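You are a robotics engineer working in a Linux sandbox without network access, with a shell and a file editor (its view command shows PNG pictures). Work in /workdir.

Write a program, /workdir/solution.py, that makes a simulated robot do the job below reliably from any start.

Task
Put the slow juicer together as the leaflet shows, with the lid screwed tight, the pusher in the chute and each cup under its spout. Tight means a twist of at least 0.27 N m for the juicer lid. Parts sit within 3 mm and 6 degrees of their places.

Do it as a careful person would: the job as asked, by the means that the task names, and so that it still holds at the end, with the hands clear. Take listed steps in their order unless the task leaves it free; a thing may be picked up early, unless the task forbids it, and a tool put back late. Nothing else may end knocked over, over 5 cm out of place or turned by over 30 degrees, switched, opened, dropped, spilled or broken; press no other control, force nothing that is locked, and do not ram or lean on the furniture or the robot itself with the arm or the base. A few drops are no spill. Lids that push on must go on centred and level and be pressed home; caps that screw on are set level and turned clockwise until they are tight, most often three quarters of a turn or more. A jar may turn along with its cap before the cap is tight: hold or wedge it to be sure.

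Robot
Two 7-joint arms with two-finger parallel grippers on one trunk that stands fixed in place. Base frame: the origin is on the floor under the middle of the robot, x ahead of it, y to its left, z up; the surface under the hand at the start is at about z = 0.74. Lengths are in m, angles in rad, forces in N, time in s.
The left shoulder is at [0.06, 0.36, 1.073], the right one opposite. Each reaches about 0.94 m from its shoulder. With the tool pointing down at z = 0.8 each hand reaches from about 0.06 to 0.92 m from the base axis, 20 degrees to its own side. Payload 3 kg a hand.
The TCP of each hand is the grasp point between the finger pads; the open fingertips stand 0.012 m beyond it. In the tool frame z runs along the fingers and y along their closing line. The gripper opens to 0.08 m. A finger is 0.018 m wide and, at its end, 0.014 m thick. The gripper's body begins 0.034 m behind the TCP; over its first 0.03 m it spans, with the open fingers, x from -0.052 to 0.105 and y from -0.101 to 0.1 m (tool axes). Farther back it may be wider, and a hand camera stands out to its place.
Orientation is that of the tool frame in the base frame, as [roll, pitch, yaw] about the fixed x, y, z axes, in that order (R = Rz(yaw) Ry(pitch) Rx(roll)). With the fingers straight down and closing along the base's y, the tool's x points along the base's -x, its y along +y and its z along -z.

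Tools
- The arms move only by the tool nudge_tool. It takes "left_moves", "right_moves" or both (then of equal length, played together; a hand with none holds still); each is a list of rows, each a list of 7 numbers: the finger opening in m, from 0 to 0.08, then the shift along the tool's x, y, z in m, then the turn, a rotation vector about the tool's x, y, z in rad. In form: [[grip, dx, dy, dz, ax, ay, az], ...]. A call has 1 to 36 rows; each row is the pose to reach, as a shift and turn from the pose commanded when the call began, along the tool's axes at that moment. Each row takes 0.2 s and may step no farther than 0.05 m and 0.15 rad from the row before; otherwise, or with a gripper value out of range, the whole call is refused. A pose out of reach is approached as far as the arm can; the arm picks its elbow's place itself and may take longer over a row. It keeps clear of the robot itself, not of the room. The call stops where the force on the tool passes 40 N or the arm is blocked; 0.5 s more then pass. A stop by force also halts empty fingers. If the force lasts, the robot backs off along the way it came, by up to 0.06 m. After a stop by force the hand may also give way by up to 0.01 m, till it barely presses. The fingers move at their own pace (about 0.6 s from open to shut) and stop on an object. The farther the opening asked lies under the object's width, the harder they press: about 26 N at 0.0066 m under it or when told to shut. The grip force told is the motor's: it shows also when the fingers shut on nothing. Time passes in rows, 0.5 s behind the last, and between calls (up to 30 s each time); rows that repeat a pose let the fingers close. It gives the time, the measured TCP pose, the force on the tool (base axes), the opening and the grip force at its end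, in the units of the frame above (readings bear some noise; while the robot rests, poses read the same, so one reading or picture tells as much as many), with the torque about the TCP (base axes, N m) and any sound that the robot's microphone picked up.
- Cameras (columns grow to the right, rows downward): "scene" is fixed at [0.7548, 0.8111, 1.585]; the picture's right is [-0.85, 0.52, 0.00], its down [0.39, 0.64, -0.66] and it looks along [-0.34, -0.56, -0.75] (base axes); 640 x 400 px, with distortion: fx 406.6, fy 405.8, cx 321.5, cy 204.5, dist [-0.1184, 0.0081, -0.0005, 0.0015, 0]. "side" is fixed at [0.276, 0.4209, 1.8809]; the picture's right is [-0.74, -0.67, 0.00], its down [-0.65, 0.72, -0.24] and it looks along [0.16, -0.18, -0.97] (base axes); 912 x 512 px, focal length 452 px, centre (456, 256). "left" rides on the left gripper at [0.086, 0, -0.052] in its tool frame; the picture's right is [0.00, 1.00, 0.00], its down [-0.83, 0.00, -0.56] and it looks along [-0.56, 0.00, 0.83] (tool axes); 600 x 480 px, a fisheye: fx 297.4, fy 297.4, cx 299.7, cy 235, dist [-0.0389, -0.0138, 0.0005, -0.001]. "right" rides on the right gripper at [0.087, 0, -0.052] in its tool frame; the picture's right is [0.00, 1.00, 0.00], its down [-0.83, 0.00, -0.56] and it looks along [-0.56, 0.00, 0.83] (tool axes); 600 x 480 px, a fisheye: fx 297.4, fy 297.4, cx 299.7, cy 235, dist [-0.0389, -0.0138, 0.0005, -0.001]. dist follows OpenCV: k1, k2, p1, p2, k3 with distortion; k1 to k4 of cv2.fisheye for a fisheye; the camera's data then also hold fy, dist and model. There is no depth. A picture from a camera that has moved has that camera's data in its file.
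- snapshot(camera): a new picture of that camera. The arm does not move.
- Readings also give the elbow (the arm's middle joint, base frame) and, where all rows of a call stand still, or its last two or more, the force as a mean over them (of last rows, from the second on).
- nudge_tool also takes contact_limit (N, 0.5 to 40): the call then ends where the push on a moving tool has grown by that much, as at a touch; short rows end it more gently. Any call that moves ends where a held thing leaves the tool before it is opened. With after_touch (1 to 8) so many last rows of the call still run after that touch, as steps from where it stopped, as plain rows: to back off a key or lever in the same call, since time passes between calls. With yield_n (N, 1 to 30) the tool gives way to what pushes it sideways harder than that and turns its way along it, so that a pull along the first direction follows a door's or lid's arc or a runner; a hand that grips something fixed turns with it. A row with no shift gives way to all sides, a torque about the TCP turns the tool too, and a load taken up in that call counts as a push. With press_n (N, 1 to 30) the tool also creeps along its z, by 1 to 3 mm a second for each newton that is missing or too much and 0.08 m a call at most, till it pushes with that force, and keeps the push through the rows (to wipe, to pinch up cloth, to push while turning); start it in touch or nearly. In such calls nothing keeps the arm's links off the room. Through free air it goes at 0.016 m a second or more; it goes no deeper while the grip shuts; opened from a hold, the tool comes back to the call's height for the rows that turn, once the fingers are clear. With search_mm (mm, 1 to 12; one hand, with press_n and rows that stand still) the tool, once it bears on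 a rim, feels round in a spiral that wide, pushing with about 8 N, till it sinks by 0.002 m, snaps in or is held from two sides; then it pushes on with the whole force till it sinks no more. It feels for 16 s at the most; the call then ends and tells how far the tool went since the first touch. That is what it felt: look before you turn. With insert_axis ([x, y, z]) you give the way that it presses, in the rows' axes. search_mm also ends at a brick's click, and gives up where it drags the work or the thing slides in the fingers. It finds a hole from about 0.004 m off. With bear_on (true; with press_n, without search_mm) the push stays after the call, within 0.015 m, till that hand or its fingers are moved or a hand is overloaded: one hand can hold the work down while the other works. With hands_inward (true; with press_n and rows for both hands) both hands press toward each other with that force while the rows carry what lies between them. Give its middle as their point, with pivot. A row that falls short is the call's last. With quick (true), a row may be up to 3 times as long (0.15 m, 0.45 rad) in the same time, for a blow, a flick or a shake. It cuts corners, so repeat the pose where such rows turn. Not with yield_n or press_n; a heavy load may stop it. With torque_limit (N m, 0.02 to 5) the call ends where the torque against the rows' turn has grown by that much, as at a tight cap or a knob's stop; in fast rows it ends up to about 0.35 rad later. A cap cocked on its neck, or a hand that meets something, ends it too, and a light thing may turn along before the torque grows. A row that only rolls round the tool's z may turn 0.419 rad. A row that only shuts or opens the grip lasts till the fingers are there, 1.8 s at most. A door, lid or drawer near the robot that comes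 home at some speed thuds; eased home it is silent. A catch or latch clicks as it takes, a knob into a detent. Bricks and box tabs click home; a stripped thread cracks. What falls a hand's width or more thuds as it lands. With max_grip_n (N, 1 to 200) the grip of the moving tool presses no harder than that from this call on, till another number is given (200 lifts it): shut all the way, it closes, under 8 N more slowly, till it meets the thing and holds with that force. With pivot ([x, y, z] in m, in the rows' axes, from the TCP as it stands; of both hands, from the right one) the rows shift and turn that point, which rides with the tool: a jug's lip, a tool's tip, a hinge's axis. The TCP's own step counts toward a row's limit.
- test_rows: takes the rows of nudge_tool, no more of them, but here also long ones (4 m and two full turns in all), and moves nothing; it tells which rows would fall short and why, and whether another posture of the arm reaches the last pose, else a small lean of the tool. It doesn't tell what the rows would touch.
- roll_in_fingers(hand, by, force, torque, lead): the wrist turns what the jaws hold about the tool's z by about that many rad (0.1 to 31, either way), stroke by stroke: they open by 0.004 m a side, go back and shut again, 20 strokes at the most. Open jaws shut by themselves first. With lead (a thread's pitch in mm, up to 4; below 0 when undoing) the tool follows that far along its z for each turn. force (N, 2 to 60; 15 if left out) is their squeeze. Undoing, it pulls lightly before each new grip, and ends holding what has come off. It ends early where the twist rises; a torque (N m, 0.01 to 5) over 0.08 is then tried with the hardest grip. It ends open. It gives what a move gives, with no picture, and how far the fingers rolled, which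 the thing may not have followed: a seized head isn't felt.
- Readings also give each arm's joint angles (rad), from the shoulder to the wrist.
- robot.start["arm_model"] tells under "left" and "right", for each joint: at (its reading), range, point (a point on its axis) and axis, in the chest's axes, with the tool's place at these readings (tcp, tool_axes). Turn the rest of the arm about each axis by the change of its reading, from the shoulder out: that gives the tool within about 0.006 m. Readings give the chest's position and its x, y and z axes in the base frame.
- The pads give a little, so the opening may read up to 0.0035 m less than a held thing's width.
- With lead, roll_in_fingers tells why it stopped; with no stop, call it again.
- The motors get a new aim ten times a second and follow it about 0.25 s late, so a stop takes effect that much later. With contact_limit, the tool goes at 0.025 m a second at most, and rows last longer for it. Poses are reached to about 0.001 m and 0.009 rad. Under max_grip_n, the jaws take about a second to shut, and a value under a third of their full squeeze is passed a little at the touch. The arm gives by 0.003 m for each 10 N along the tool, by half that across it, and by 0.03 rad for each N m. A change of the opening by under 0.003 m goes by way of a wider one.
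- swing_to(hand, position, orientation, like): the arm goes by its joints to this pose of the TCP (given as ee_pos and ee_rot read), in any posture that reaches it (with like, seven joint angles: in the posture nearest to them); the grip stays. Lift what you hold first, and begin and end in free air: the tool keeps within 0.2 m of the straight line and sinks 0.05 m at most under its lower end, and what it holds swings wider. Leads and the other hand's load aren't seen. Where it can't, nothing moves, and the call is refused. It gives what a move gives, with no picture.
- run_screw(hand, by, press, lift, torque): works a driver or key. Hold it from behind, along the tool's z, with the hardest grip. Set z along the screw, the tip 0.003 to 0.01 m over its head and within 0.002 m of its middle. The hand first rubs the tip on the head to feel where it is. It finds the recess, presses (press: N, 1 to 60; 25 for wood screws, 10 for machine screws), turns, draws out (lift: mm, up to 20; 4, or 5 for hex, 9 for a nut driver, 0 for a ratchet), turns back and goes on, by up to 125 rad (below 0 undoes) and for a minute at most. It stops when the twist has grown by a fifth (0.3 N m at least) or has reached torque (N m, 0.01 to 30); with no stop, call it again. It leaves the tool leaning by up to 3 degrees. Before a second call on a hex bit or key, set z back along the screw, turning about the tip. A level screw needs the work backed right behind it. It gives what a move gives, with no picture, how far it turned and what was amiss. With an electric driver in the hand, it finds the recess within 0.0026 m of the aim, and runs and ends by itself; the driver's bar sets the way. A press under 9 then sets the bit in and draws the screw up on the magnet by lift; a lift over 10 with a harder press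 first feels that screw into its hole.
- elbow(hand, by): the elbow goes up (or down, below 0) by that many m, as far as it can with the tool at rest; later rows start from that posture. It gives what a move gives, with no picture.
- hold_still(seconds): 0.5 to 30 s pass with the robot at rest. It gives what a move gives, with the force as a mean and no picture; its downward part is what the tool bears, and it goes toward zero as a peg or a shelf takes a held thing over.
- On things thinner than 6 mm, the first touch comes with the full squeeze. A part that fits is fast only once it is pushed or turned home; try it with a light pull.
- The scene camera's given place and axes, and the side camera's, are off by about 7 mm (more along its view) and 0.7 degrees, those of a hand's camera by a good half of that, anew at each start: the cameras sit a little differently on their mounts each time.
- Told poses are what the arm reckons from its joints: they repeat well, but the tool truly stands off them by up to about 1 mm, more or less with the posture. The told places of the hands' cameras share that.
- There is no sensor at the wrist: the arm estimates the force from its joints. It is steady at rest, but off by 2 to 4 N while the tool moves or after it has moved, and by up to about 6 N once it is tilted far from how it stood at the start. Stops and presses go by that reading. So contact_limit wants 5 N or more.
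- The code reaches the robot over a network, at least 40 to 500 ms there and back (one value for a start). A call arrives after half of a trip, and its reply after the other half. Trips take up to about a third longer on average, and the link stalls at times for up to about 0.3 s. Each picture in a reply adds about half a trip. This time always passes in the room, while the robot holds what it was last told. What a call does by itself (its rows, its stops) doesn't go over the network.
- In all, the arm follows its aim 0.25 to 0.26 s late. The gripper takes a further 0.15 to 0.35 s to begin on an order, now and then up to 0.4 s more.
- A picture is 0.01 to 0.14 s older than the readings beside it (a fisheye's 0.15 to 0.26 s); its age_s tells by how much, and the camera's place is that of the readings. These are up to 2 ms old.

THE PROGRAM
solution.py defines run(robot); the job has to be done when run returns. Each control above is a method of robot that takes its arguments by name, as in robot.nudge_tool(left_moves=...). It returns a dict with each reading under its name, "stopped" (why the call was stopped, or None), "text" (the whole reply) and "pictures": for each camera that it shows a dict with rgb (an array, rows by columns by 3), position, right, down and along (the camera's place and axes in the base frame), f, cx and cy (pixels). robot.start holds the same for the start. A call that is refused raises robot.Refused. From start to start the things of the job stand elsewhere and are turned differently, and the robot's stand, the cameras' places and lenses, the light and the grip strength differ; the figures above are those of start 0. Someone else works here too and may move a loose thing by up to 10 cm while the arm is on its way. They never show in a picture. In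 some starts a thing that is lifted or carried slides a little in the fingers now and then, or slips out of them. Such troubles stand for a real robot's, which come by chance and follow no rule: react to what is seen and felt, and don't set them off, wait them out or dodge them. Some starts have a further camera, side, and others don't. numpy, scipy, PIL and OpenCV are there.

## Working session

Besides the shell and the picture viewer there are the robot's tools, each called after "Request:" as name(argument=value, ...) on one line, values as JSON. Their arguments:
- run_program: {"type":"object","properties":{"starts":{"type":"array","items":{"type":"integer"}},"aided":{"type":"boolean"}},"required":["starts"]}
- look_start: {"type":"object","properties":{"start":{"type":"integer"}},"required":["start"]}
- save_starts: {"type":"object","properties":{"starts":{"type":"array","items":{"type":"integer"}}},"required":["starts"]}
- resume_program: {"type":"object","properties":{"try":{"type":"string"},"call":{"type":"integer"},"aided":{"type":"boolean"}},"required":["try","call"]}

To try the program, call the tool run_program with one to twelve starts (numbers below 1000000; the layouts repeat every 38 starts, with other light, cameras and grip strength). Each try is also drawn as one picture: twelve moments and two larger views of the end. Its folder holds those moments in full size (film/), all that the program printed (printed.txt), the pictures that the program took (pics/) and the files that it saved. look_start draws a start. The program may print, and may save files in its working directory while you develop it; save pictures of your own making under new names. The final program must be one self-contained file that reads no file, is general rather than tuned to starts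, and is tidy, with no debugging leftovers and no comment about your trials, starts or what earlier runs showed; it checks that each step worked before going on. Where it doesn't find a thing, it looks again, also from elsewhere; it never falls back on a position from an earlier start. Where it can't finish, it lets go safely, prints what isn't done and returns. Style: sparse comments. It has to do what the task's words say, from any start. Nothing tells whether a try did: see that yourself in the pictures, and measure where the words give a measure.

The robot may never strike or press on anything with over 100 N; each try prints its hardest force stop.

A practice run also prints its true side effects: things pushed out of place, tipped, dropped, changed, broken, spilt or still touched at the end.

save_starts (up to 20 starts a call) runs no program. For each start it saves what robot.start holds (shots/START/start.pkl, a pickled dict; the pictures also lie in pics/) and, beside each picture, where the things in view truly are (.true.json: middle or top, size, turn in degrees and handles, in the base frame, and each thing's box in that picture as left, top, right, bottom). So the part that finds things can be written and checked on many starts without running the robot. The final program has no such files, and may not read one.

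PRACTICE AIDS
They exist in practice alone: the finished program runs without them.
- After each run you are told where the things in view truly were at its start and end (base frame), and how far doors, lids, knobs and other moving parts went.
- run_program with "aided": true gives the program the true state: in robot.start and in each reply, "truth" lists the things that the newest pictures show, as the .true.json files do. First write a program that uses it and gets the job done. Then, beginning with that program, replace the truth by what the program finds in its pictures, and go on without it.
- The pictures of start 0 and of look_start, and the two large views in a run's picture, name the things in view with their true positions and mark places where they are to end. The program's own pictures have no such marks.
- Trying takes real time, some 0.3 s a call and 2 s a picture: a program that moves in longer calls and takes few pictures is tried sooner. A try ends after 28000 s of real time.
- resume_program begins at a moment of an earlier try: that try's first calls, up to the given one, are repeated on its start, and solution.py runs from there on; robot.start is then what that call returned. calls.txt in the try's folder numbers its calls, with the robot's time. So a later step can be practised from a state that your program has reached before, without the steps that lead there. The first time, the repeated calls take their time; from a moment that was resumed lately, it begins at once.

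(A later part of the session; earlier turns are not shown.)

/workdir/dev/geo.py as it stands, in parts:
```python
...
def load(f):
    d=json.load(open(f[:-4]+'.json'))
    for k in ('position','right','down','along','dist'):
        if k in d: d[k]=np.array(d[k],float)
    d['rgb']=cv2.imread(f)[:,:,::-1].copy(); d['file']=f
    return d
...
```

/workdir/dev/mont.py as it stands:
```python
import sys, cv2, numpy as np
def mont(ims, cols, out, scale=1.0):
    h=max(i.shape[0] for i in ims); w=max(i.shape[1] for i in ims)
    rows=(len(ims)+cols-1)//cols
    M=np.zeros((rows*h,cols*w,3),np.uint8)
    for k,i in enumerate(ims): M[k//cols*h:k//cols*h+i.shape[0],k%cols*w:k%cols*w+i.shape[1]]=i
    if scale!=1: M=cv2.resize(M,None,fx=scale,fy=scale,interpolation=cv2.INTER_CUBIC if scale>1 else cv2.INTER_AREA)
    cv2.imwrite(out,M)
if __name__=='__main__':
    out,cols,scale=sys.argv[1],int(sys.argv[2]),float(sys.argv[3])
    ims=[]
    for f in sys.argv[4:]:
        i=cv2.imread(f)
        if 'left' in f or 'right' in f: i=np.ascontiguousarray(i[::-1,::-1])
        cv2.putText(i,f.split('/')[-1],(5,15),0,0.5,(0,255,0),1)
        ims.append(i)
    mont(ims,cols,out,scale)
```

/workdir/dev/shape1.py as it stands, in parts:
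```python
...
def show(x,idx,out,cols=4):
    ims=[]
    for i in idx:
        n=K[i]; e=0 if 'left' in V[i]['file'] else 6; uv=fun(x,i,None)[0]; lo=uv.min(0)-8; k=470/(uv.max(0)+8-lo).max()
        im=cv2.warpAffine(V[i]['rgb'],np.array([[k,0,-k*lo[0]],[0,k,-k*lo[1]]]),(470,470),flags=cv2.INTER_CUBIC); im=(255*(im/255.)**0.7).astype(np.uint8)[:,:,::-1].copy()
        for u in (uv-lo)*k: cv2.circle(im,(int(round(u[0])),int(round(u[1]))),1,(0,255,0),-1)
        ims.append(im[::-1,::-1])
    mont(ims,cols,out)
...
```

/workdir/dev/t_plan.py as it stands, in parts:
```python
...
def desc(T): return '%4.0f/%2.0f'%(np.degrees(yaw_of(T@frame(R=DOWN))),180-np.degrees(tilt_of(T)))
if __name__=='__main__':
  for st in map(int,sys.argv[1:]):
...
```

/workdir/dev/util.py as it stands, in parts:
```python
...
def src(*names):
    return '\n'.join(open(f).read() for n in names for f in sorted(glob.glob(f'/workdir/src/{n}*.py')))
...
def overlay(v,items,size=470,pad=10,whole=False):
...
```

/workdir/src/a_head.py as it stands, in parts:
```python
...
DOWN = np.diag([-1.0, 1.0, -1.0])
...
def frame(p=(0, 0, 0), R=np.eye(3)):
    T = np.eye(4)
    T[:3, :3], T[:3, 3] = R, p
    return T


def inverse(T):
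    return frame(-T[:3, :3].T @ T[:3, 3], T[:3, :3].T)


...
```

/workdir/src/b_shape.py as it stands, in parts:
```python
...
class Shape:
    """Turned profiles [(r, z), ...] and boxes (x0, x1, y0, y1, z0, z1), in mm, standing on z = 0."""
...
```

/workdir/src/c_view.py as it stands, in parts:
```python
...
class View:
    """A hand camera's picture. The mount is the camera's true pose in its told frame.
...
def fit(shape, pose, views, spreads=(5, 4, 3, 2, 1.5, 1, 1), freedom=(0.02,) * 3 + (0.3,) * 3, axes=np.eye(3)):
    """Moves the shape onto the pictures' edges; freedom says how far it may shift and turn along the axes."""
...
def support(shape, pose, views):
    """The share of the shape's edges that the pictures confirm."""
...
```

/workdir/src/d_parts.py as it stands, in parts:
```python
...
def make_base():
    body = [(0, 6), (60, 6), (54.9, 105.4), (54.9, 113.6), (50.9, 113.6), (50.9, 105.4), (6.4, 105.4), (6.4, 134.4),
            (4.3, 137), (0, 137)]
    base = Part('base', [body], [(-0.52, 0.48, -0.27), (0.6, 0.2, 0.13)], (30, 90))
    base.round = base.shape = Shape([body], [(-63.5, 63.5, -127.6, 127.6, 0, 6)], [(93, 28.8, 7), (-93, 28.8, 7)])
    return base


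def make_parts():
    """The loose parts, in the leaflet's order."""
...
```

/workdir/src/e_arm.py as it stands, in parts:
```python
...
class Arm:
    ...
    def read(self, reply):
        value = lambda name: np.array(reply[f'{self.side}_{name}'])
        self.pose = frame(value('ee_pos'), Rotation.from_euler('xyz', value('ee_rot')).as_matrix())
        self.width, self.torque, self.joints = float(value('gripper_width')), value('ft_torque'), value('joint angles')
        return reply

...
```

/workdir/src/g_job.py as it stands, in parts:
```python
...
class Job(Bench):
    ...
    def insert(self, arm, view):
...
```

```bash
cd /workdir && cat runs/011_start12/printed.txt; cut -c1-210 runs/011_start12/log.txt
```

```text
  5     8  ['stopped', 'text', 'taken', 'truth', 'pictures'] taken
  5     8  base p[566.7  48.9   0. ] t0.0 y1 | err[ 2. -1.  0.] true t0 y-90.0
 25    32  . swing_to [-0.01  0.    0.01 -0.   -0.    0.01  0.  ] z212.0 F [-0.7, 0.8, -0.3] T [-0.17, -0.17, 0.06] w 0.08 
 29    40  . swing_to [-0. -0. -0. -0.  0.  0. -0.] z380.4 F [-0.1, -0.8, 0.5] T [0.11, -0.07, 0.07] w 0.08 
 47    60  . swing_to [-0.03 -0.    0.04  0.   -0.01  0.    0.  ] z261.5 F [0.3, -1.8, 0.0] T [0.27, 0.04, -0.05] w 0.08 
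 52    64  base p[563.6  49.9   0. ] t0.0 y-0 | err[-1. -0.  0.] true t0 y-90.0
 52    64  juice cup p[ 370.7 -402.8   -0. ] t0.0 y4 | err[-1.  0. -0.] true t0 y82.0
 52    64  pulp cup p[426.5  -1.5   0.1] t0.0 y-1 | err[-2. -0.  0.] true t0 y134.0
 52    64  bowl p[640.5 317.9  11.3] t0.0 y75 | err[-2. -1.  0.] true t0 y74.0
 52    64  seal p[ 610.8 -516.5   -0.2] t0.0 y4 | err[-2. -0. -0.] true t0 y124.0
 52    64  cage p[463.1 431.9  11.3] t0.0 y8 | err[-1. -2.  0.] true t0 y8.0
 52    64  sieve p[400.1 280.   11.1] t0.0 y9 | err[-1. -2.  0.] true t0 y98.0
 52    64  auger p[ 412.9 -163.1   10.7] t0.0 y-1 | err[-1. -0. -0.] true t0 y-13.0
 52    64  lid p[ 567.4 -203.5   10.6] t0.0 y-1 | err[-2. -0. -0.] true t0 y150.0
 52    64  pusher p[ 579.  -403.9   -0.4] t0.0 y-1 | err[-1. -1. -0.] true t0 y72.0
 52    64  sheet p[519.7 330.8  -0. ] t0.0 y3
 52    64  sheet p[ 538.1 -242.8   -0.1] t0.0 y-0
 52    64  sheet p[783.6  94.9   0. ] t53.9 y-8
 52    64  mount [-0.4 -1.9 -3.7] [-4.8 -1.   4.4]
 52    64  mount [-1.5 -3.6 -4.5] [ 0.5 -6.1 -2.8]
 52    64  ===== juice cup
 59    89    refresh juice cup True p[ 370.6 -403.5   -0.3] t0.0 y6 | err[-1. -0. -0.] true t0 y82.0
 59    89    seen juice cup p[ 370.6 -403.5   -0.3] t0.0 y6 | err[-1. -0. -0.] true t0 y82.0 merit [0.68, 0.7]
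 59    89    plan ('1.7', 'right', 'p[ 371. -404.   71.] lean10 y-12', 'seat', 'p[564. 143.  79.] lean10 y90')
 64    96    .  {'contact_limit': 10} z71.1 F [0.8, 1.1, 0.4] T [-0.15, -0.01, -0.27] w 0.08 
 66   100    took juice cup p[ 370.7 -403.1   -0.3] t0.0 y7 w 55.2 q [ 0.16 -0.08 -0.31  2.88 -0.04  0.52  0.08]
 69   106    gauge p[563.6 143.2 145.4] t0.0 y108 | err[-2. -1.  0.] true t0 y-177.0 slid [ 0.4 -0.7 -0.9] [-1. -2. -0.] sup 0.58 w 55.2
 69   106    target [0. 0. 0.] base [563.8  49.9]
 71   108    gauge p[563.5 143.5 119. ] t0.0 y109 | err[-2. -1. -0.] true t0 y-177.0 slid [ 0.4 -0.8 -0.9] [ -0.  -2. -14.] sup 0.58 w 55.2
 71   108    target [0. 0. 0.] base [563.6  50. ]
 72   115    .  {'contact_limit': 8} z78.6 F [0.2, -0.7, 7.0] T [-0.03, 0.12, -0.09] w 0.0552 
 72   115    pressed True proud 0.1
 75   118    sits True p[563.5 142.4   7.8] t0.1 y109 | err[-2. -0. -0.] true t0 y-177.0 off seat [-0.3 -0.6 -0.2] sup 0.42
 75   118  ===== pulp cup
 83   129    refresh pulp cup True p[426.7  -1.3  -0.1] t0.0 y-2 | err[-1. -0. -0.] true t0 y134.0
 83   129    seen pulp cup p[426.7  -1.3  -0.1] t0.0 y-2 | err[-1. -0. -0.] true t0 y134.0 merit [0.82, 0.73]
 83   129    plan ('0.7', 'right', 'p[427.  -1.  70.] lean0 y52', 'seat', 'p[563. -43.  78.] lean0 y90')
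 88   137    .  {'contact_limit': 10} z69.8 F [2.6, 1.3, 1.7] T [-0.05, 0.02, -0.05] w 0.08 
 90   140    took pulp cup p[426.5  -1.2  -0. ] t0.0 y-3 w 55.0 q [ 0.79  0.3  -0.01  2.36  0.01  0.48 -0.12]
 93   144    gauge p[563.5 -43.8 144.3] t0.0 y36 | err[-2. -1.  0.] true t0 y173.0 slid [ 0.5 -0.9 -0.6] [ 2. 10.  1.] sup 0.70 w 55.0
 93   144    target [0. 0. 0.] base [563.8  50.3]
 95   146    gauge p[563.2 -42.2 119.2] t0.0 y36 | err[-1. -0.  0.] true t1 y174.0 slid [ 0.1 -0.9 -0.5] [1. 3. 2.] sup 0.75 w 55.0
 95   146    target [0. 0. 0.] base [563.8  50.5]
 96   153    .  {'contact_limit': 8} z77.7 F [-1.3, 0.1, 4.9] T [-0.15, 0.15, -0.05] w 0.055 
 96   153    pressed True proud 0.2
 99   156    sits True p[563.8 -44.6   8.8] t0.9 y36 | err[-1. -2.  1.] true t0 y174.0 off seat [ 0.2 -2.1  0.8] sup 0.78
 99   156  ===== bowl
109   172    refresh bowl True p[640.4 316.7  10.9] t0.0 y75 | err[-2. -2. -0.] true t0 y74.0
109   172    seen bowl p[640.4 316.7  10.9] t0.0 y75 | err[-2. -2. -0.] true t0 y74.0 merit [0.6, 0.59]
109   172    plan ('0.1', 'left', 'p[623. 362.  59.] lean0 y21', 'seat', 'p[592.  11. 153.] lean0 y-144')
114   180    .  {'contact_limit': 10} z58.6 F [-0.9, 1.0, 2.5] T [-0.21, -0.17, -0.02] w 0.0302 
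116   182    took bowl p[640.1 316.5  10.8] t0.0 y75 w 2.9 q [-0.1   0.44  0.09  2.17 -0.07  0.54  0.4 ]
118   191    . swing_to [-0.02 -0.    0.02 -0.   -0.01  0.    0.01] z215.3 F [-1.2, 0.5, -1.5] T [-0.04, -0.3, 0.0] w 0.0029 
120   192    gauge p[563.8  49.2 167.7] t0.0 y-92 | err[-2. -2.  1.] true t0 y-93.0 slid [-0.9 -1.3 -0.8] [-8.  9. 32.] sup 0.44 w 2.9
120   192    target [0. 0. 0.] base [563.2  48.8]
122   193    gauge p[563.6  47.4 141.3] t0.8 y-90 | err[-2. -1.  0.] true t1 y-90.0 slid [-0.9 -1.4 -0.9] [-12.  12.  28.] sup 0.46 w 2.9
122   193    target [0. 0. 0.] base [563.7  48.7]
124   195    gauge p[563.2  49.1 141.7] t0.7 y-90 | err[-2. -1. -0.] true t1 y-90.0 slid [-0.7 -1.3 -0.6] [-9.  7. 27.] sup 0.44 w 2.9
124   195    target [0. 0. 0.] base [563.2  49.7]
126   196    gauge p[563.9  50.1 142.1] t0.4 y-90 | err[-1. -1.  0.] true t1 y-91.0 slid [-0.8 -1.4 -0.9] [-12.  13.  27.] sup 0.44 w 2.9
126   196    target [0. 0. 0.] base [563.6  49.2]
128   198    gauge p[563.1  48.7 141.6] t0.0 y-90 | err[-2. -1.  1.] true t1 y-91.0 slid [-0.9 -1.3 -0.7] [-10.  11.  28.] sup 0.44 w 2.9
129   201    .  {'contact_limit': 8} z160.7 F [-0.7, 1.3, 0.2] T [-0.19, -0.3, 0.02] w 0.0032 stopped in row 11 (left hand): the force on the tool changed by as much as was asked; the commanded pose now l
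129   201    pressed False proud 8.3
131   202    gauge p[562.2  48.6 147. ] t1.1 y-90 | err[-2. -1. -0.] true t2 y-90.0 slid [-1.  -1.3 -0.8] [-11.  -1.  31.] sup 0.45 w 2.9
131   202    target [0. 0. 0.] base [563.5  48.9]
133   203    gauge p[564.3  49.1 141.3] t0.7 y-90 | err[-2. -2.  0.] true t1 y-90.0 slid [-0.7 -1.4 -1. ] [-13.  -1.  27.] sup 0.45 w 2.9
133   203    target [0. 0. 0.] base [563.5  48.8]
135   205    gauge p[563.7  49.1 142.4] t1.4 y-90 | err[-1. -1.  0.] true t1 y-91.0 slid [-0.7 -1.4 -1. ] [-14.  -1.  26.] sup 0.44 w 2.9
135   205    target [0. 0. 0.] base [563.5  49. ]
136   208    .  {'contact_limit': 8} z152.7 F [0.1, 0.8, 1.3] T [-0.14, -0.15, -0.08] w 0.0029 stopped in row 12 (left hand): the force on the tool changed by as much as was asked; the commanded pose now l
136   208    pressed True proud 0.6
139   212    sits True p[563.1  49.  104.4] t0.2 y-90 | err[-1. -1. -1.] true t0 y-90.0 off seat [-0.4  0.  -0.9] sup 0.46
139   212  ===== seal
148   226    refresh seal True p[ 612.2 -516.7   -0.2] t0.0 y8 | err[-1. -1. -0.] true t0 y124.0
148   226    seen seal p[ 612.2 -516.7   -0.2] t0.0 y8 | err[-1. -1. -0.] true t0 y124.0 merit [0.69, 0.75]
148   226    plan ('2.6', 'right', 'p[ 612. -517.   14.] lean0 y134', 'seat', 'p[564.  49. 123.] lean0 y144')
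153   236    .  {'contact_limit': 10} z13.3 F [0.5, 1.6, -0.2] T [-0.15, 0.04, -0.06] w 0.05 
155   240    took seal p[ 612.3 -517.1   -0.6] t0.0 y11 w 30.0 q [-0.4   0.57  0.11  2.11 -0.13  0.47 -2.58]
157   246    . swing_to [-0.03 -0.    0.04  0.   -0.02 -0.    0.01] z194.1 F [1.6, 0.7, -1.1] T [-0.02, 0.09, 0.15] w 0.03 
159   248    gauge p[558.3  51.8 163.9] t3.5 y18 | err[-6.  3. -4.] true t0 y130.0 slid [-3.6 -0.7  3. ] [ -5. -57.  -5.] sup 0.59 w 30.0
159   248    target [0. 0. 0.] base [563.   49.9]
161   249    gauge p[562.3  50.3 141.2] t1.4 y18 | err[-6.  3. -5.] true t3 y130.0 slid [-4.3 -0.7  3.6] [ -3. -61.  -3.] sup 0.63 w 30.0
161   249    target [0. 0. 0.] base [563.  50.]
163   250    gauge p[562.9  50.6 141.5] t1.5 y18 | err[-6.  4. -6.] true t3 y130.0 slid [-4.4 -0.7  3.7] [ -3. -65.  -3.] sup 0.65 w 30.0
163   250    target [0. 0. 0.] base [563.2  50.1]
164   252    .  {'contact_limit': 8} z150.6 F [0.2, 1.0, 1.7] T [0.03, -0.14, -0.01] w 0.03 stopped in row 5 (right hand): the force on the tool changed by as much as was asked; the commanded pose now l
164   252    pressed False proud 23.3
166   253    gauge p[563.3  49.9 146.4] t1.7 y18 | err[-6.  4. -5.] true t3 y130.0 slid [-4.2 -0.7  3.7] [  0. -86.   1.] sup 0.63 w 30.0
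166   253    target [0. 0. 0.] base [563.3  50.4]
168   254    gauge p[562.9  50.6 140.8] t1.2 y18 | err[-6.  4. -5.] true t4 y130.0 slid [-4.5 -0.7  3.9] [  0. -90.   1.] sup 0.67 w 30.0
168   254    target [0. 0. 0.] base [563.7  49.7]
170   255    gauge p[563.5  49.6 141.8] t1.4 y18 | err[-6.  4. -5.] true t4 y130.0 slid [-4.5 -0.7  3.9] [ -0. -90.   2.] sup 0.68 w 30.0
170   255    target [0. 0. 0.] base [563.6  50.2]
171   257    .  {'contact_limit': 8} z150.2 F [-0.7, 2.2, 0.4] T [-0.06, -0.13, -0.03] w 0.03 stopped in row 6 (right hand): the force on the tool changed by as much as was asked; the commanded pose now l
171   257    pressed False proud 22.6
173   259    gauge p[564.2  50.1 147. ] t4.1 y17 | err[-6.  3. -5.] true t1 y129.0 slid [-2.8 -0.7  3.2] [   4. -159.   11.] sup 0.60 w 30.0
173   259    target [0. 0. 0.] base [563.4  50.2]
175   260    gauge p[563.4  50.3 141.5] t1.6 y17 | err[-6.  3. -4.] true t4 y129.0 slid [-3.  -0.7  3.3] [   8. -165.   21.] sup 0.63 w 30.0
175   260    target [0. 0. 0.] base [563.6  50. ]
177   261    gauge p[563.8  50.1 142.8] t1.4 y17 | err[-5.  3. -5.] true t5 y130.0 slid [-2.8 -0.7  3.2] [   9. -161.   24.] sup 0.63 w 30.0
177   261    target [0. 0. 0.] base [563.6  50.1]
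179   262    gauge p[563.9  50.1 141.5] t1.6 y16 | err[-5.  3. -6.] true t4 y129.0 slid [-2.9 -0.7  3.3] [  12. -165.   30.] sup 0.64 w 30.0
179   262    target [0. 0. 0.] base [563.7  49.9]
181   265    .  {'contact_limit': 8} z150.6 F [0.8, 1.7, 0.9] T [-0.07, -0.04, -0.08] w 0.0298 stopped in row 6 (right hand): the force on the tool changed by as much as was asked; the commanded pose now l
181   265    pressed False proud 23.5
183   266    gauge p[563.8  49.3 145.6] t2.0 y16 | err[-5.  2. -5.] true t3 y129.0 slid [-2.7 -0.6  3.3] [  14. -189.   36.] sup 0.63 w 29.8
183   266    target [0. 0. 0.] base [563.6  49.7]
185   268    gauge p[563.3  50.6 141.8] t1.1 y16 | err[-6.  3. -5.] true t5 y129.0 slid [-2.7 -0.6  3.3] [  16. -188.   40.] sup 0.65 w 29.8
185   268    target [0. 0. 0.] base [563.6  50.1]
187   270    .  {'contact_limit': 8} z148.6 F [0.0, 2.1, 0.4] T [-0.04, -0.15, -0.04] w 0.0294 stopped in row 6 (right hand): the force on the tool changed by as much as was asked; the commanded pose now l
187   270    pressed False proud 21.5
189   272    gauge p[561.9  49.1 147.5] t10.3 y14 | err[-3.  2. -4.] true t7 y125.0 slid [ 0.7 -0.5  2.4] [  21. -368.   74.] sup 0.66 w 29.4
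189   272    target [0. 0. 0.] base [563.8  50.1]
191   273    gauge p[564.   50.3 142.5] t1.5 y13 | err[-3.  1. -4.] true t5 y125.0 slid [ 0.9 -0.4  2.3] [  28. -381.   91.] sup 0.67 w 29.4
191   273    target [0. 0. 0.] base [563.6  49.8]
193   274    gauge p[564.3  49.6 142.4] t1.5 y12 | err[-3.  1. -4.] true t5 y125.0 slid [ 1.  -0.3  2.3] [  30. -383.   95.] sup 0.68 w 29.4
193   274    target [0. 0. 0.] base [563.6  50.3]
195   276    gauge p[562.8  50.5 141.3] t1.5 y12 | err[-3.  1. -4.] true t5 y125.0 slid [ 1.  -0.3  2.3] [  31. -383.   97.] sup 0.69 w 29.4
195   276    target [0. 0. 0.] base [563.6  50.3]
197   277    gauge p[563.6  50.5 142.3] t1.1 y12 | err[-3.  1. -4.] true t5 y125.0 slid [ 1.  -0.3  2.3] [  32. -383.   98.] sup 0.68 w 29.4
199   280    .  {'contact_limit': 8} z132.4 F [0.8, 0.4, 4.7] T [0.31, -0.11, -0.14] w 0.0294 
199   280    pressed True proud 7.3
202   284    sits True p[565.1  50.  109.1] t0.2 y13 | err[ 0. -0.  0.] true t0 y124.0 off seat [ 1.5 -0.4 -0.3] sup 0.65
202   284  ===== cage
205   292    . swing_to [ 0.01  0.   -0.01 -0.   -0.01 -0.    0.01] z379.9 F [2.3, 0.6, -1.1] T [-0.02, 0.28, -0.12] w 0.0464 
212   300    refresh cage True p[463.3 431.7  10.8] t0.0 y8 | err[-1. -2. -0.] true t0 y8.0
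212   300    seen cage p[463.3 431.7  10.8] t0.0 y8 | err[-1. -2. -0.] true t0 y8.0 merit [0.71, 0.68]
212   300    plan ('-0.1', 'left', 'p[503. 451.  75.] lean0 y-64', 'seat', 'p[605.  64. 173.] lean0 y-72')
217   311    .  {'contact_limit': 10} z74.5 F [-1.7, 0.6, -0.1] T [-0.14, -0.24, -0.01] w 0.0304 
219   314    took cage p[463.3 431.9  10.4] t0.0 y8 w 3.8 q [ 0.01  0.18 -0.2   2.56  0.09  0.41 -1.39]
222   319    gauge p[562.1  48.1 188.6] t1.1 y1 | err[-2. -3. -0.] true t0 y1.0 slid [ 1.1 -1.5  0.1] [ -2.  -1. -22.] sup 0.51 w 3.8
222   319    target [-1.  -1.8  0. ] base [563.6  50.3]
224   320    gauge p[563.4  48.2 162.9] t1.6 y0 | err[-2. -2. -0.] true t0 y0.0 slid [ 1.1 -1.4 -0.1] [ -2.  -2. -21.] sup 0.52 w 3.8
224   320    target [-1.  -2.1  0. ] base [563.6  50.3]
226   322    gauge p[561.9  48.  162.6] t1.5 y-0 | err[-2. -2. -0.] true t0 y0.0 slid [ 1.1 -1.4 -0. ] [ -3.  -2. -20.] sup 0.51 w 3.8
226   322    target [-1.2 -1.8  0. ] base [563.6  50.3]
228   323    gauge p[562.8  49.1 163.4] t1.5 y-0 | err[-2. -2. -1.] true t1 y0.0 slid [ 1.1 -1.4 -0. ] [ -2.  -2. -20.] sup 0.53 w 3.8
228   323    target [-0.8 -1.4  0. ] base [563.6  50.3]
229   327    .  {'contact_limit': 8} z172.2 F [-2.9, 1.4, 4.8] T [-0.23, -0.28, -0.08] w 0.0038 
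229   327    pressed True proud -1.0
232   330    sits True p[563.4  49.8 108.7] t0.0 y-0 | err[-2. -1. -0.] true t0 y0.0 off seat [-0.2 -0.6 -0.6] sup 0.53
232   330  ===== sieve
239   340    refresh sieve True p[399.8 280.1  11.2] t0.0 y17 | err[-1. -2.  0.] true t0 y98.0
239   340    seen sieve p[399.8 280.1  11.2] t0.0 y17 | err[-1. -2.  0.] true t0 y98.0 merit [0.65, 0.65]
239   340    plan ('-0.1', 'left', 'p[431. 302.  88.] lean0 y-55', 'seat', 'p[600.  62. 186.] lean0 y-72')
244   349    .  {'contact_limit': 10} z87.4 F [0.0, 1.3, 1.1] T [-0.24, -0.19, 0.05] w 0.0298 
246   352    took sieve p[399.9 280.1  11.1] t0.0 y14 w 3.6 q [ 0.31 -0.04 -0.16  2.8  -0.02  0.37 -0.84]
249   356    gauge p[563.6  50.2 202.8] t0.0 y-2 | err[-2. -2. -0.] true t0 y84.0 slid [ 0.  -1.5 -1. ] [-7.  1. 27.] sup 0.58 w 3.6
249   356    target [-0.3 -0.3  0. ] base [563.6  50.3]
251   358    gauge p[563.4  49.6 177.1] t0.0 y-3 | err[-2. -2.  0.] true t0 y84.0 slid [-1.2 -1.5 -0.9] [-6.  4. 58.] sup 0.56 w 3.6
251   358    target [-0.1 -0.5  0. ] base [563.6  50.3]
252   363    .  {'contact_limit': 8} z184.6 F [-1.8, 1.6, 6.1] T [-0.08, -0.08, -0.06] w 0.0036 
252   363    pressed True proud -0.9
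255   366    sits True p[561.7  50.4 109.9] t0.3 y-3 | err[-1. -1.  1.] true t0 y84.0 off seat [-1.9  0.1  0.5] sup 0.57
255   366  ===== auger
258   374    . swing_to [ 0.   -0.   -0.    0.   -0.   -0.    0.01] z379.9 F [-1.0, 1.6, 1.3] T [-0.27, -0.18, 0.05] w 0.0206 
261   379    . swing_to [-0.03  0.    0.04 -0.    0.01  0.   -0.01] z174.4 F [-0.6, 2.1, 0.9] T [-0.24, -0.2, -0.2] w 0.08 
266   384    refresh auger True p[ 412.3 -163.8   10.5] t0.0 y-2 | err[-2. -1. -0.] true t0 y-13.0
266   384    seen auger p[ 412.3 -163.8   10.5] t0.0 y-2 | err[-2. -1. -0.] true t0 y-13.0 merit [0.58, 0.53]
266   384    plan ('-0.0', 'right', 'p[ 412. -164.   90.] lean0 y34', 'seat', 'p[564.  50. 198.] lean0 y90')
271   391    .  {'contact_limit': 10} z88.9 F [2.0, 0.6, 0.6] T [0.18, 0.22, 0.0] w 0.0441 
273   394    took auger p[ 412.5 -163.6   10.6] t0.0 y-1 w 17.0 q [ 0.58  0.02 -0.07  2.72  0.02  0.41 -0.13]
276   399    gauge p[563.4  51.5 215.7] t0.0 y54 | err[-2. -0. -1.] true t0 y41.0 slid [-0.6 -1.   0.4] [ 3. 16. -1.] sup 0.54 w 17.0
276   399    target [0. 0. 0.] base [563.5  49.7]
278   400    gauge p[563.8  49.  191.5] t0.0 y54 | err[-1.  0. -2.] true t1 y41.0 slid [-0.4 -0.9  0.1] [ 6. 15. -3.] sup 0.54 w 17.0
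278   400    target [0. 0. 0.] base [563.8  49.8]
280   401    gauge p[563.7  49.  191.7] t0.0 y54 | err[-1.  0. -1.] true t1 y41.0 slid [-0.2 -0.9 -0.1] [ 6. 14. -3.] sup 0.54 w 17.0
280   401    target [0. 0. 0.] base [563.6  49.7]
282   403    gauge p[563.3  50.3 190.2] t0.0 y54 | err[-1.  0. -2.] true t1 y41.0 slid [-0.5 -0.9  0.3] [ 6. 16. -4.] sup 0.56 w 17.0
282   403    target [0. 0. 0.] base [563.4  49.8]
284   404    gauge p[563.3  49.7 190.9] t0.0 y54 | err[-2. -1. -1.] true t1 y41.0 slid [-0.4 -0.9  0.1] [ 4. 15. -4.] sup 0.55 w 17.0
285   408    .  {'contact_limit': 8} z211.7 F [1.6, 2.8, -1.4] T [-0.06, 0.06, -0.12] w 0.017 stopped in row 19 (right hand): the force on the tool changed by as much as was asked; the commanded pose now 
286   410    .  {'press_n': 6} z207.5 F [3.3, 1.5, -2.2] T [0.1, -0.09, 0.09] w 0.017 
287   411    .  {'contact_limit': 8} z196.8 F [-1.5, 1.7, 0.6] T [-0.09, -0.33, 0.01] w 0.017 
287   411    pressed True proud -1.9
290   414    sits True p[563.7  49.5 118.9] t0.2 y47 | err[-1. -1. -0.] true t0 y35.0 off seat [ 0.2 -0.2 -0.5] sup 0.59
290   414  ===== lid
297   424    refresh lid True p[ 567.8 -203.2   10.9] t0.0 y-1 | err[-1. -0. -0.] true t0 y150.0
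297   424    seen lid p[ 567.8 -203.2   10.9] t0.0 y-1 | err[-1. -0. -0.] true t0 y150.0 merit [0.6, 0.58]
297   424    plan ('0.1', 'right', 'p[ 568. -203.  105.] lean0 y71', 'seat', 'p[563.  50. 245.] lean0 y-126')
302   432    .  {'contact_limit': 10} z104.6 F [1.0, 2.1, 1.3] T [0.03, 0.17, -0.01] w 0.0798 
304   435    took lid p[ 567.7 -203.1   10.9] t0.0 y0 w 43.9 q [ 0.52  0.27 -0.21  2.29  0.1   0.58 -1.02]
307   443    gauge p[561.6  47.7 202.3] t0.0 y162 | err[-2. -1. -1.] true t0 y-49.0 slid [-0.1 -0.9  0.1] [ -4. -10.  -2.] sup 0.51 w 43.9
307   443    target [-0.4 -0.   0. ] base [563.4  49.8]
309   445    gauge p[562.8  49.4 177.2] t1.0 y162 | err[-2. -0. -1.] true t0 y-49.0 slid [-0.3 -1.   0.1] [-5. -8. -4.] sup 0.52 w 43.9
309   445    target [-0.4 -0.   0. ] base [563.4  49.8]
310   447    .  {'contact_limit': 8} z245.3 F [0.2, 2.4, 2.3] T [-0.33, 0.07, -0.09] w 0.0439 
311   455    .  {'press_n': 5, 'torque_limit': 0.45} z243.4 F [4.4, -1.5, 3.0] T [0.26, -0.07, 0.02] w 0.0439 
312   462    .  {'press_n': 5, 'torque_limit': 0.45} z241.5 F [0.7, -4.9, 5.8] T [0.17, 0.2, -0.05] w 0.0439 
313   466    .  {'press_n': 5, 'torque_limit': 0.45} z241.0 F [1.8, 0.1, 0.7] T [-0.09, 0.0, -0.02] w 0.0439 stopped in row 12 (right hand): the torque grew by the amount asked; the commanded pose is now the me
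314   467    .  {'press_n': 5} z240.8 F [0.5, 0.6, 4.8] T [-0.28, -0.02, 0.51] w 0.0437 
315   468    .  {'press_n': 5} z240.8 F [0.1, 1.2, 3.9] T [-0.22, -0.08, 0.8] w 0.0439 
315   468    pressed True proud -4.6
318   472    sits True p[564.3  50.7 147.3] t0.0 y-109 | err[-1. -0.  0.] true t0 y40.0 off seat [ 0.9  0.9 -4.1] sup 0.53
318   472  ===== pusher
321   478    . swing_to [-0.  0.  0. -0.  0.  0. -0.] z155.0 F [-0.9, 1.2, -0.6] T [-0.15, -0.08, -0.1] w 0.0798 
326   483    refresh pusher True p[ 579.1 -403.6   -0.2] t0.0 y-3 | err[-1. -1. -0.] true t0 y72.0
326   483    seen pusher p[ 579.1 -403.6   -0.2] t0.0 y-3 | err[-1. -1. -0.] true t0 y72.0 merit [0.6, 0.67]
326   483    plan ('-0.1', 'right', 'p[ 579. -404.   63.] lean0 y51', 'seat', 'p[563.  50. 274.] lean0 y90')
331   490    .  {'contact_limit': 10} z63.4 F [0.3, 1.0, 1.2] T [0.06, 0.17, -0.16] w 0.0498 
333   493    took pusher p[ 579.6 -403.7   -0.3] t0.0 y-8 w 23.3 q [-0.17  0.34  0.08  2.32 -0.06  0.48 -0.83]
335   500    . swing_to [-0.03  0.    0.03 -0.01 -0.01  0.01  0.01] z347.2 F [2.3, 0.5, -0.1] T [0.03, 0.12, -0.14] w 0.0233 
337   500    gauge p[562.8  51.3 282.6] t0.0 y36 | err[-1.  0. -1.] true t1 y117.0 slid [-1.  -0.9  1.4] [-4. -3.  1.] sup 0.64 w 23.3
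337   500    target [0.2 1.  0. ] base [563.4  49.8]
339   502    gauge p[563.2  50.8 258.5] t0.0 y36 | err[-2.  0. -2.] true t1 y117.0 slid [-1.1 -0.9  1.5] [-2.  3.  1.] sup 0.59 w 23.3
339   502    target [0.2 0.9 0. ] base [563.4  49.8]
340   506    .  {'contact_limit': 8} z274.5 F [1.8, 2.3, 2.7] T [-0.29, 0.26, 0.02] w 0.0233 
340   506    pressed True proud -1.1
343   509    sits True p[563.4  49.4 210.9] t0.2 y36 | err[-2. -0. -0.] true t0 y117.0 off seat [ 0.  -0.4 -0.2] sup 0.59
348   518  END real 995 cpu 37
```

View /workdir/runs/011_start12/film.png

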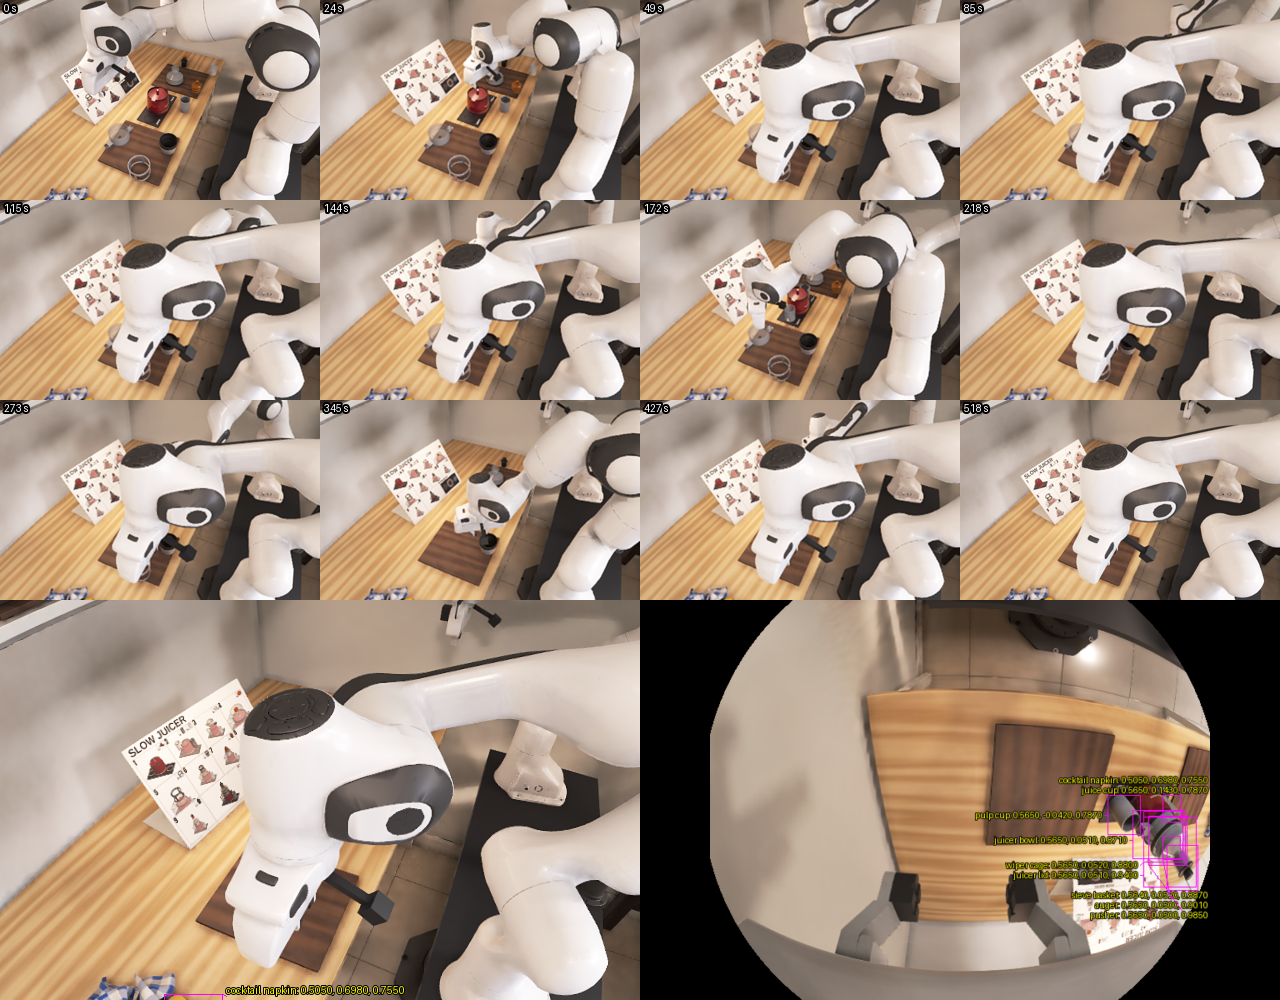

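```bash
cd /workdir && cat > dev/show.py <<'E'
"""show.py RUN kind name|pic... -> v/a.png"""
from util import *
exec(src('d'))
PARTS={p.name:p for p in make_parts()+[make_base()]}
def events(run): return pickle.load(open(f'/workdir/runs/{run}/events.pkl','rb'))
def view_of(run,e):
    pic=load(f"/workdir/runs/{run}/pics/{e['pic']:03d}_{e['side']}.png"); v=View(pic,e['tool'],e['opening'],e['mount']); v.pic=pic; return v
if __name__=='__main__':
    run=sys.argv[1]; ims=[]; seen=set()
    for e in events(run):
        if (str(e['pic']) in sys.argv[2:] or (e['kind'] in sys.argv[2:] and (e['name'] in sys.argv[2:] or len(sys.argv)==3))) and e['pic'] not in seen:
            seen.add(e['pic']); v=view_of(run,e); im=overlay(v,[(PARTS[e['name']].shape,e['pose'])],size=400,pad=25)
            cv2.putText(im,f"{e['pic']} {e['kind']}",(3,12),0,0.45,(255,255,0),1); ims.append(im)
    mont(ims[:12],min(len(ims),3 if len(ims)<10 else 4),'/workdir/v/a.png')
E
python3 dev/show.py 011_start12 159 161 166 189 197 202
```

```text
Traceback (most recent call last):
  File "/workdir/dev/show.py", line 12, in <module>
    seen.add(e['pic']); v=view_of(run,e); im=overlay(v,[(PARTS[e['name']].shape,e['pose'])],size=400,pad=25)
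                          ~~~~~~~^^^^^^^
  File "/workdir/dev/show.py", line 7, in view_of
    pic=load(f"/workdir/runs/{run}/pics/{e['pic']:03d}_{e['side']}.png"); v=View(pic,e['tool'],e['opening'],e['mount']); v.pic=pic; return v
  File "/workdir/dev/geo.py", line 3, in load
    d=json.load(open(f[:-4]+'.json'))
                ~~~~^^^^^^^^^^^^^^^^
FileNotFoundError: [Errno 2] No such file or directory: '/workdir/runs/011_start12/pics/159_right.json'
```

View /workdir/v/a.png

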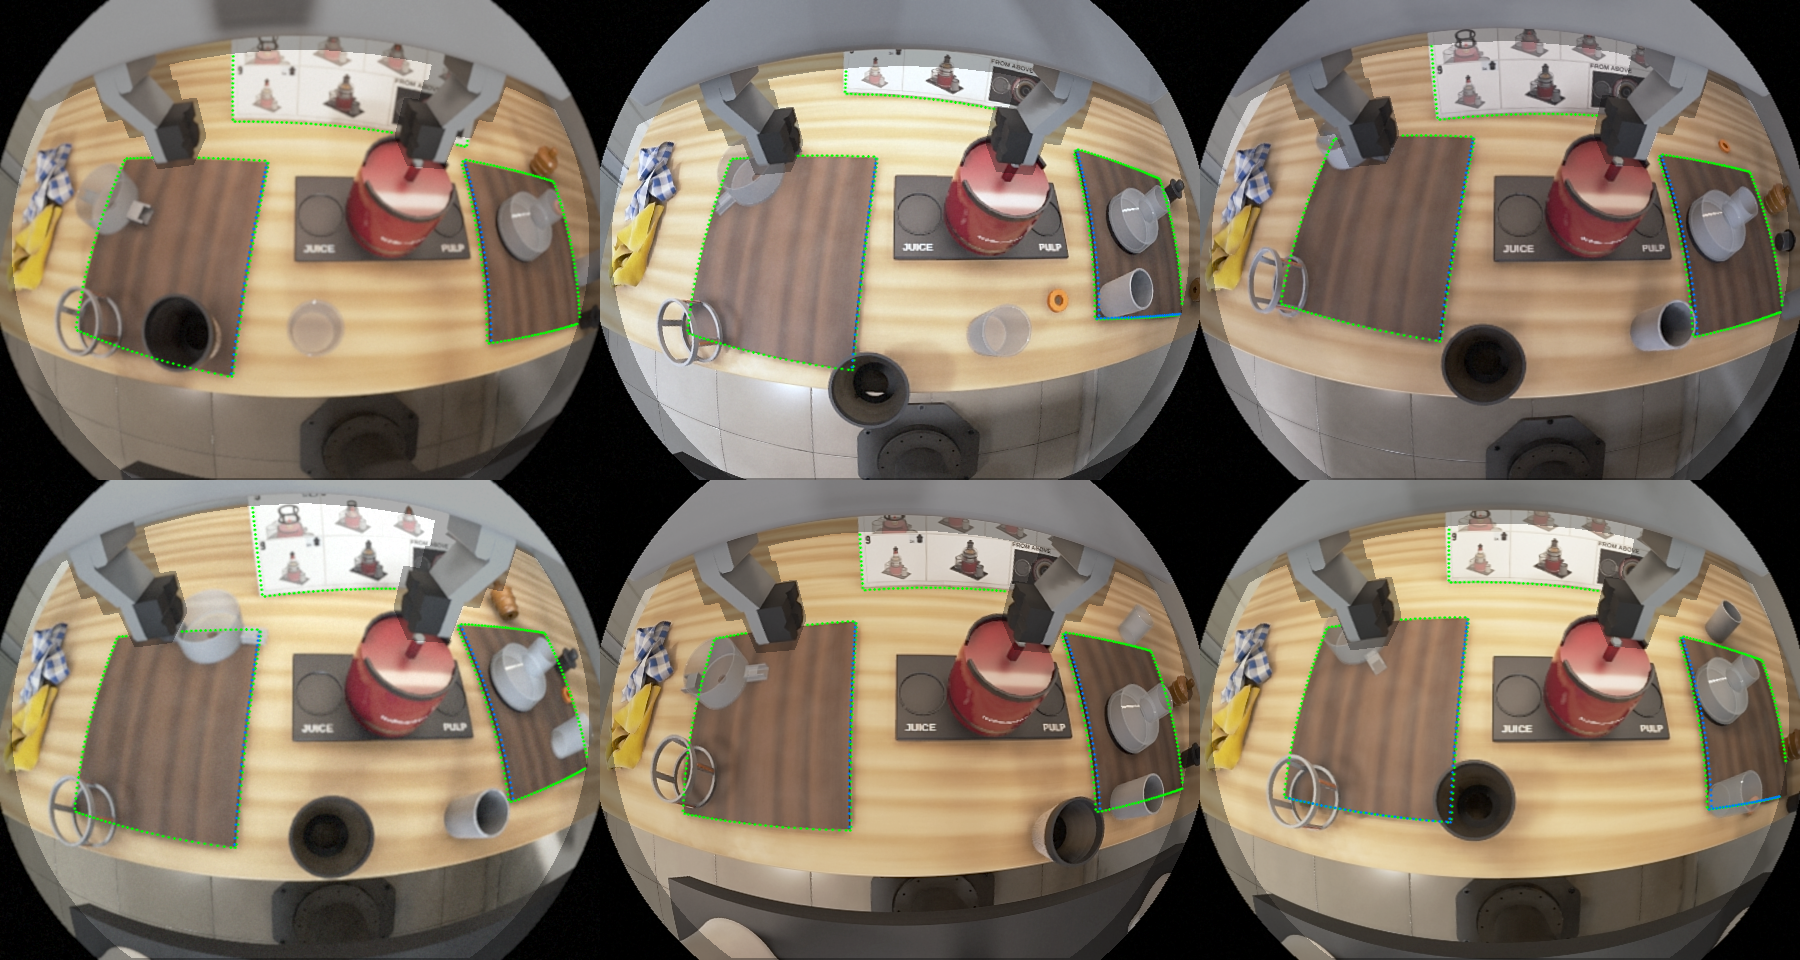

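```bash
cd /workdir && ls runs/011_start12/pics | grep png | tr '\n' ' '; echo; ls runs/011_start12/pics | wc -l; grep -c snapshot runs/011_start12/calls.txt; grep snapshot runs/011_start12/calls.txt | cut -d' ' -f1 | tr '\n' ' '; ls runs/011_start12; ls runs/011_start12/pics | head
```

```text
000_left.png 000_right.png 000_scene.png 000_side.png 006_left.png 010_left.png 013_left.png 017_left.png 020_left.png 024_left.png 027_left.png 032_left.png 040_right.png 043_right.png 047_right.png 050_right.png 054_right.png 059_right.png 062_right.png 068_right.png 071_right.png 075_right.png 084_right.png 086_right.png 091_right.png 097_right.png 101_right.png 104_right.png 113_right.png 115_right.png 120_right.png 128_left.png 132_left.png 135_left.png 144_left.png 147_left.png 149_left.png 151_left.png 153_left.png 156_left.png 158_left.png 161_left.png 165_left.png 172_right.png 175_right.png 179_right.png 188_right.png 190_right.png 192_right.png 195_right.png 197_right.png 199_right.png 203_right.png 205_right.png 207_right.png 209_right.png 213_right.png 215_right.png 219_right.png 222_right.png 224_right.png 226_right.png 228_right.png 233_right.png 241_left.png 244_left.png 248_left.png 255_left.png 257_left.png 259_left.png 262_left.png 266_left.png 270_left.png 273_left.png 277_left.png 284_left.png 286_left.png 291_left.png 299_right.png 303_right.png 306_right.png 313_right.png 315_right.png 317_right.png 319_right.png 322_right.png 328_right.png 332_right.png 335_right.png 339_right.png 346_right.png 348_right.png 358_right.png 364_right.png 367_right.png 370_right.png 378_right.png 380_right.png 385_right.png 
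198
95
5 8 11 14 17 20 23 27 33 36 39 42 45 49 52 56 59 62 69 71 75 80 83 86 93 95 99 106 109 112 120 122 124 126 128 131 133 135 139 145 148 151 159 161 163 166 168 170 173 175 177 179 183 185 189 191 193 195 197 202 209 212 215 222 224 226 228 232 236 239 242 249 251 255 263 266 269 276 278 280 282 284 290 294 297 300 307 309 318 323 326 329 337 339 343 calls.txt
events.pkl
film
film.png
log.txt
pics
printed.txt
solution.py
states.pkl
000_left.json
000_left.png
000_right.json
000_right.png
000_scene.json
000_scene.png
000_side.json
000_side.png
006_left.json
006_left.png
```

```bash
cd /workdir && python3 - <<'E'
p='dev/show.py'; s=open(p).read()
s=s.replace('''def view_of(run,e):
    pic=load(f"/workdir/runs/{run}/pics/{e['pic']:03d}_{e['side']}.png");''','''def pic_file(run,n):
    calls=[int(l.split()[0]) for l in open(f'/workdir/runs/{run}/calls.txt') if 'snapshot' in l]
    files=sorted((f for f in glob.glob(f'/workdir/runs/{run}/pics/*.png') if not f.split('/')[-1].startswith('000')),key=lambda f:int(f.split('/')[-1].split('_')[0]))
    return dict(zip(calls[::-1],files[::-1]))[n]
def view_of(run,e):
    pic=load(pic_file(run,e['pic']));''')
open(p,'w').write(s)
E
python3 dev/show.py 011_start12 159 161 166 189 197 202
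```

```text
(no output)
```

View /workdir/v/a.png

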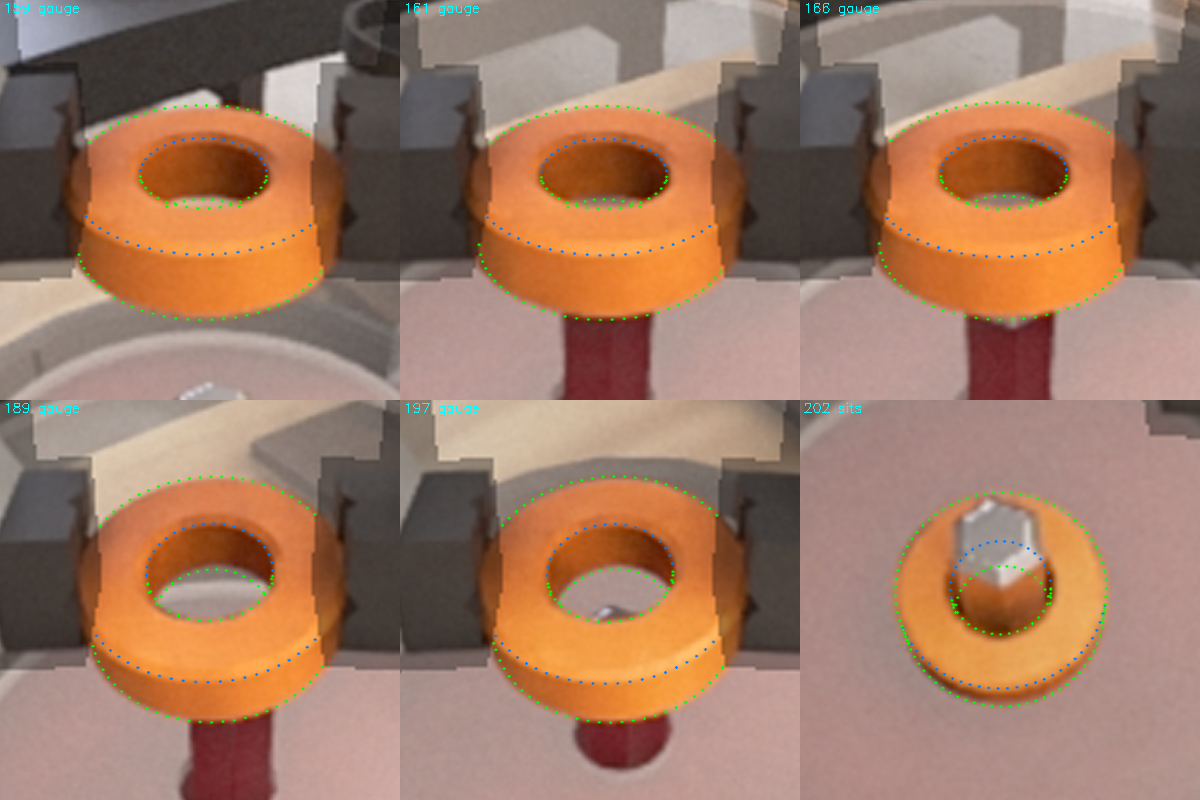

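```bash
cd /workdir && cat > /tmp/s.py <<'E'
import sys; sys.path.insert(0,'/workdir/dev')
from show import *
run='011_start12'; E={e['pic']:e for e in events(run) if e['name']=='seal'}
G=[159,161,163]; V={k:view_of(run,E[k]) for k in G+[145,148,202]}
held=frame([0,-0.0007,0.0139],DOWN)
P={k:E[k]['tool']@held for k in G}; P.update({k:E[k]['pose'] for k in (145,148)})
def shape(p):
    ro,a,b,c,d,ri,e,f,h=p
    return Shape([[(ri+e,0),(ro-c,0),(ro,d),(ro,h-b),(ro-a,h),(ri+e,h),(ri,h-f),(ri,f)]],pitch=1.0)
def score(p,show=False):
    S=shape(p); t=0; items=[]
    for k in G:
        T=fit(S,P[k],[V[k]],(2,1.5,1,1),(0.0002,0.0002,0.0002,0.005,0.01,0.001),E[k]['tool'][:3,:3]); t+=support(S,T,[V[k]]); items.append((k,T))
    T=fit(S,P[145],[V[145],V[148]],(2,1.5,1,1)); t+=support(S,T,[V[145],V[148]]); items+=[(145,T),(148,T)]
    if show:
        mont([overlay(V[k],[(S,T)],size=400,pad=10) for k,T in items]+[overlay(V[159],[(S,items[0][1])],size=400,pad=10)*0+cv2.resize(np.ascontiguousarray(V[159].pic['rgb'][270:390,238:358][::-1,::-1,::-1]),(400,400),interpolation=cv2.INTER_CUBIC)],3,'/workdir/v/a.png')
        for k in G:
            T=fit(S,P[k],[V[k]],(10,8,6,4,3,2,1.5,1,1),(0.004,0.001,0.004,0.02,0.15,0.08),E[k]['tool'][:3,:3]); print(k,vec(inverse(E[k]['tool'])@T@inverse(held)),support(S,T,[V[k]]))
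    return t/4
p=np.array([15.8,1,1,0.8,0.8,7.5,0.8,0.8,10]); best=score(p); print(best)
for step in (0.4,0.4,0.2,0.2,0.1):
    for i in range(len(p)):
        for s in (step,-step):
            q=p.copy(); q[i]+=s
            if q.min()<0.05: continue
            v=score(q)
            if v>best: p,best=q,v; break
    print(p,best)
score(p,True)
E
python3 /tmp/s.py
```

```text
0.794381612114991
[15.8  1.   1.   0.8  0.8  7.5  0.8  0.8 10. ] 0.794381612114991
[15.8  1.   1.   0.8  0.8  7.5  0.8  0.8 10. ] 0.794381612114991
[16.   1.2  1.   0.8  1.   7.5  0.8  1.  10. ] 0.81133792666014
[16.   1.2  1.   0.8  1.   7.5  1.   1.  10. ] 0.8134617058980985
[16.   1.2  1.   0.8  0.9  7.5  0.9  1.  10. ] 0.8151496363169697
159 [  0.1  -0.2   0.   -7.3 -13.7  -1.4] 0.8009801026834786
161 [ -0.   -0.2   0.1  -1.6 -10.9  -0.3] 0.8264496301789508
163 [ -0.1  -0.2   0.2  -3.  -13.2  -0.6] 0.8226909676611802
```

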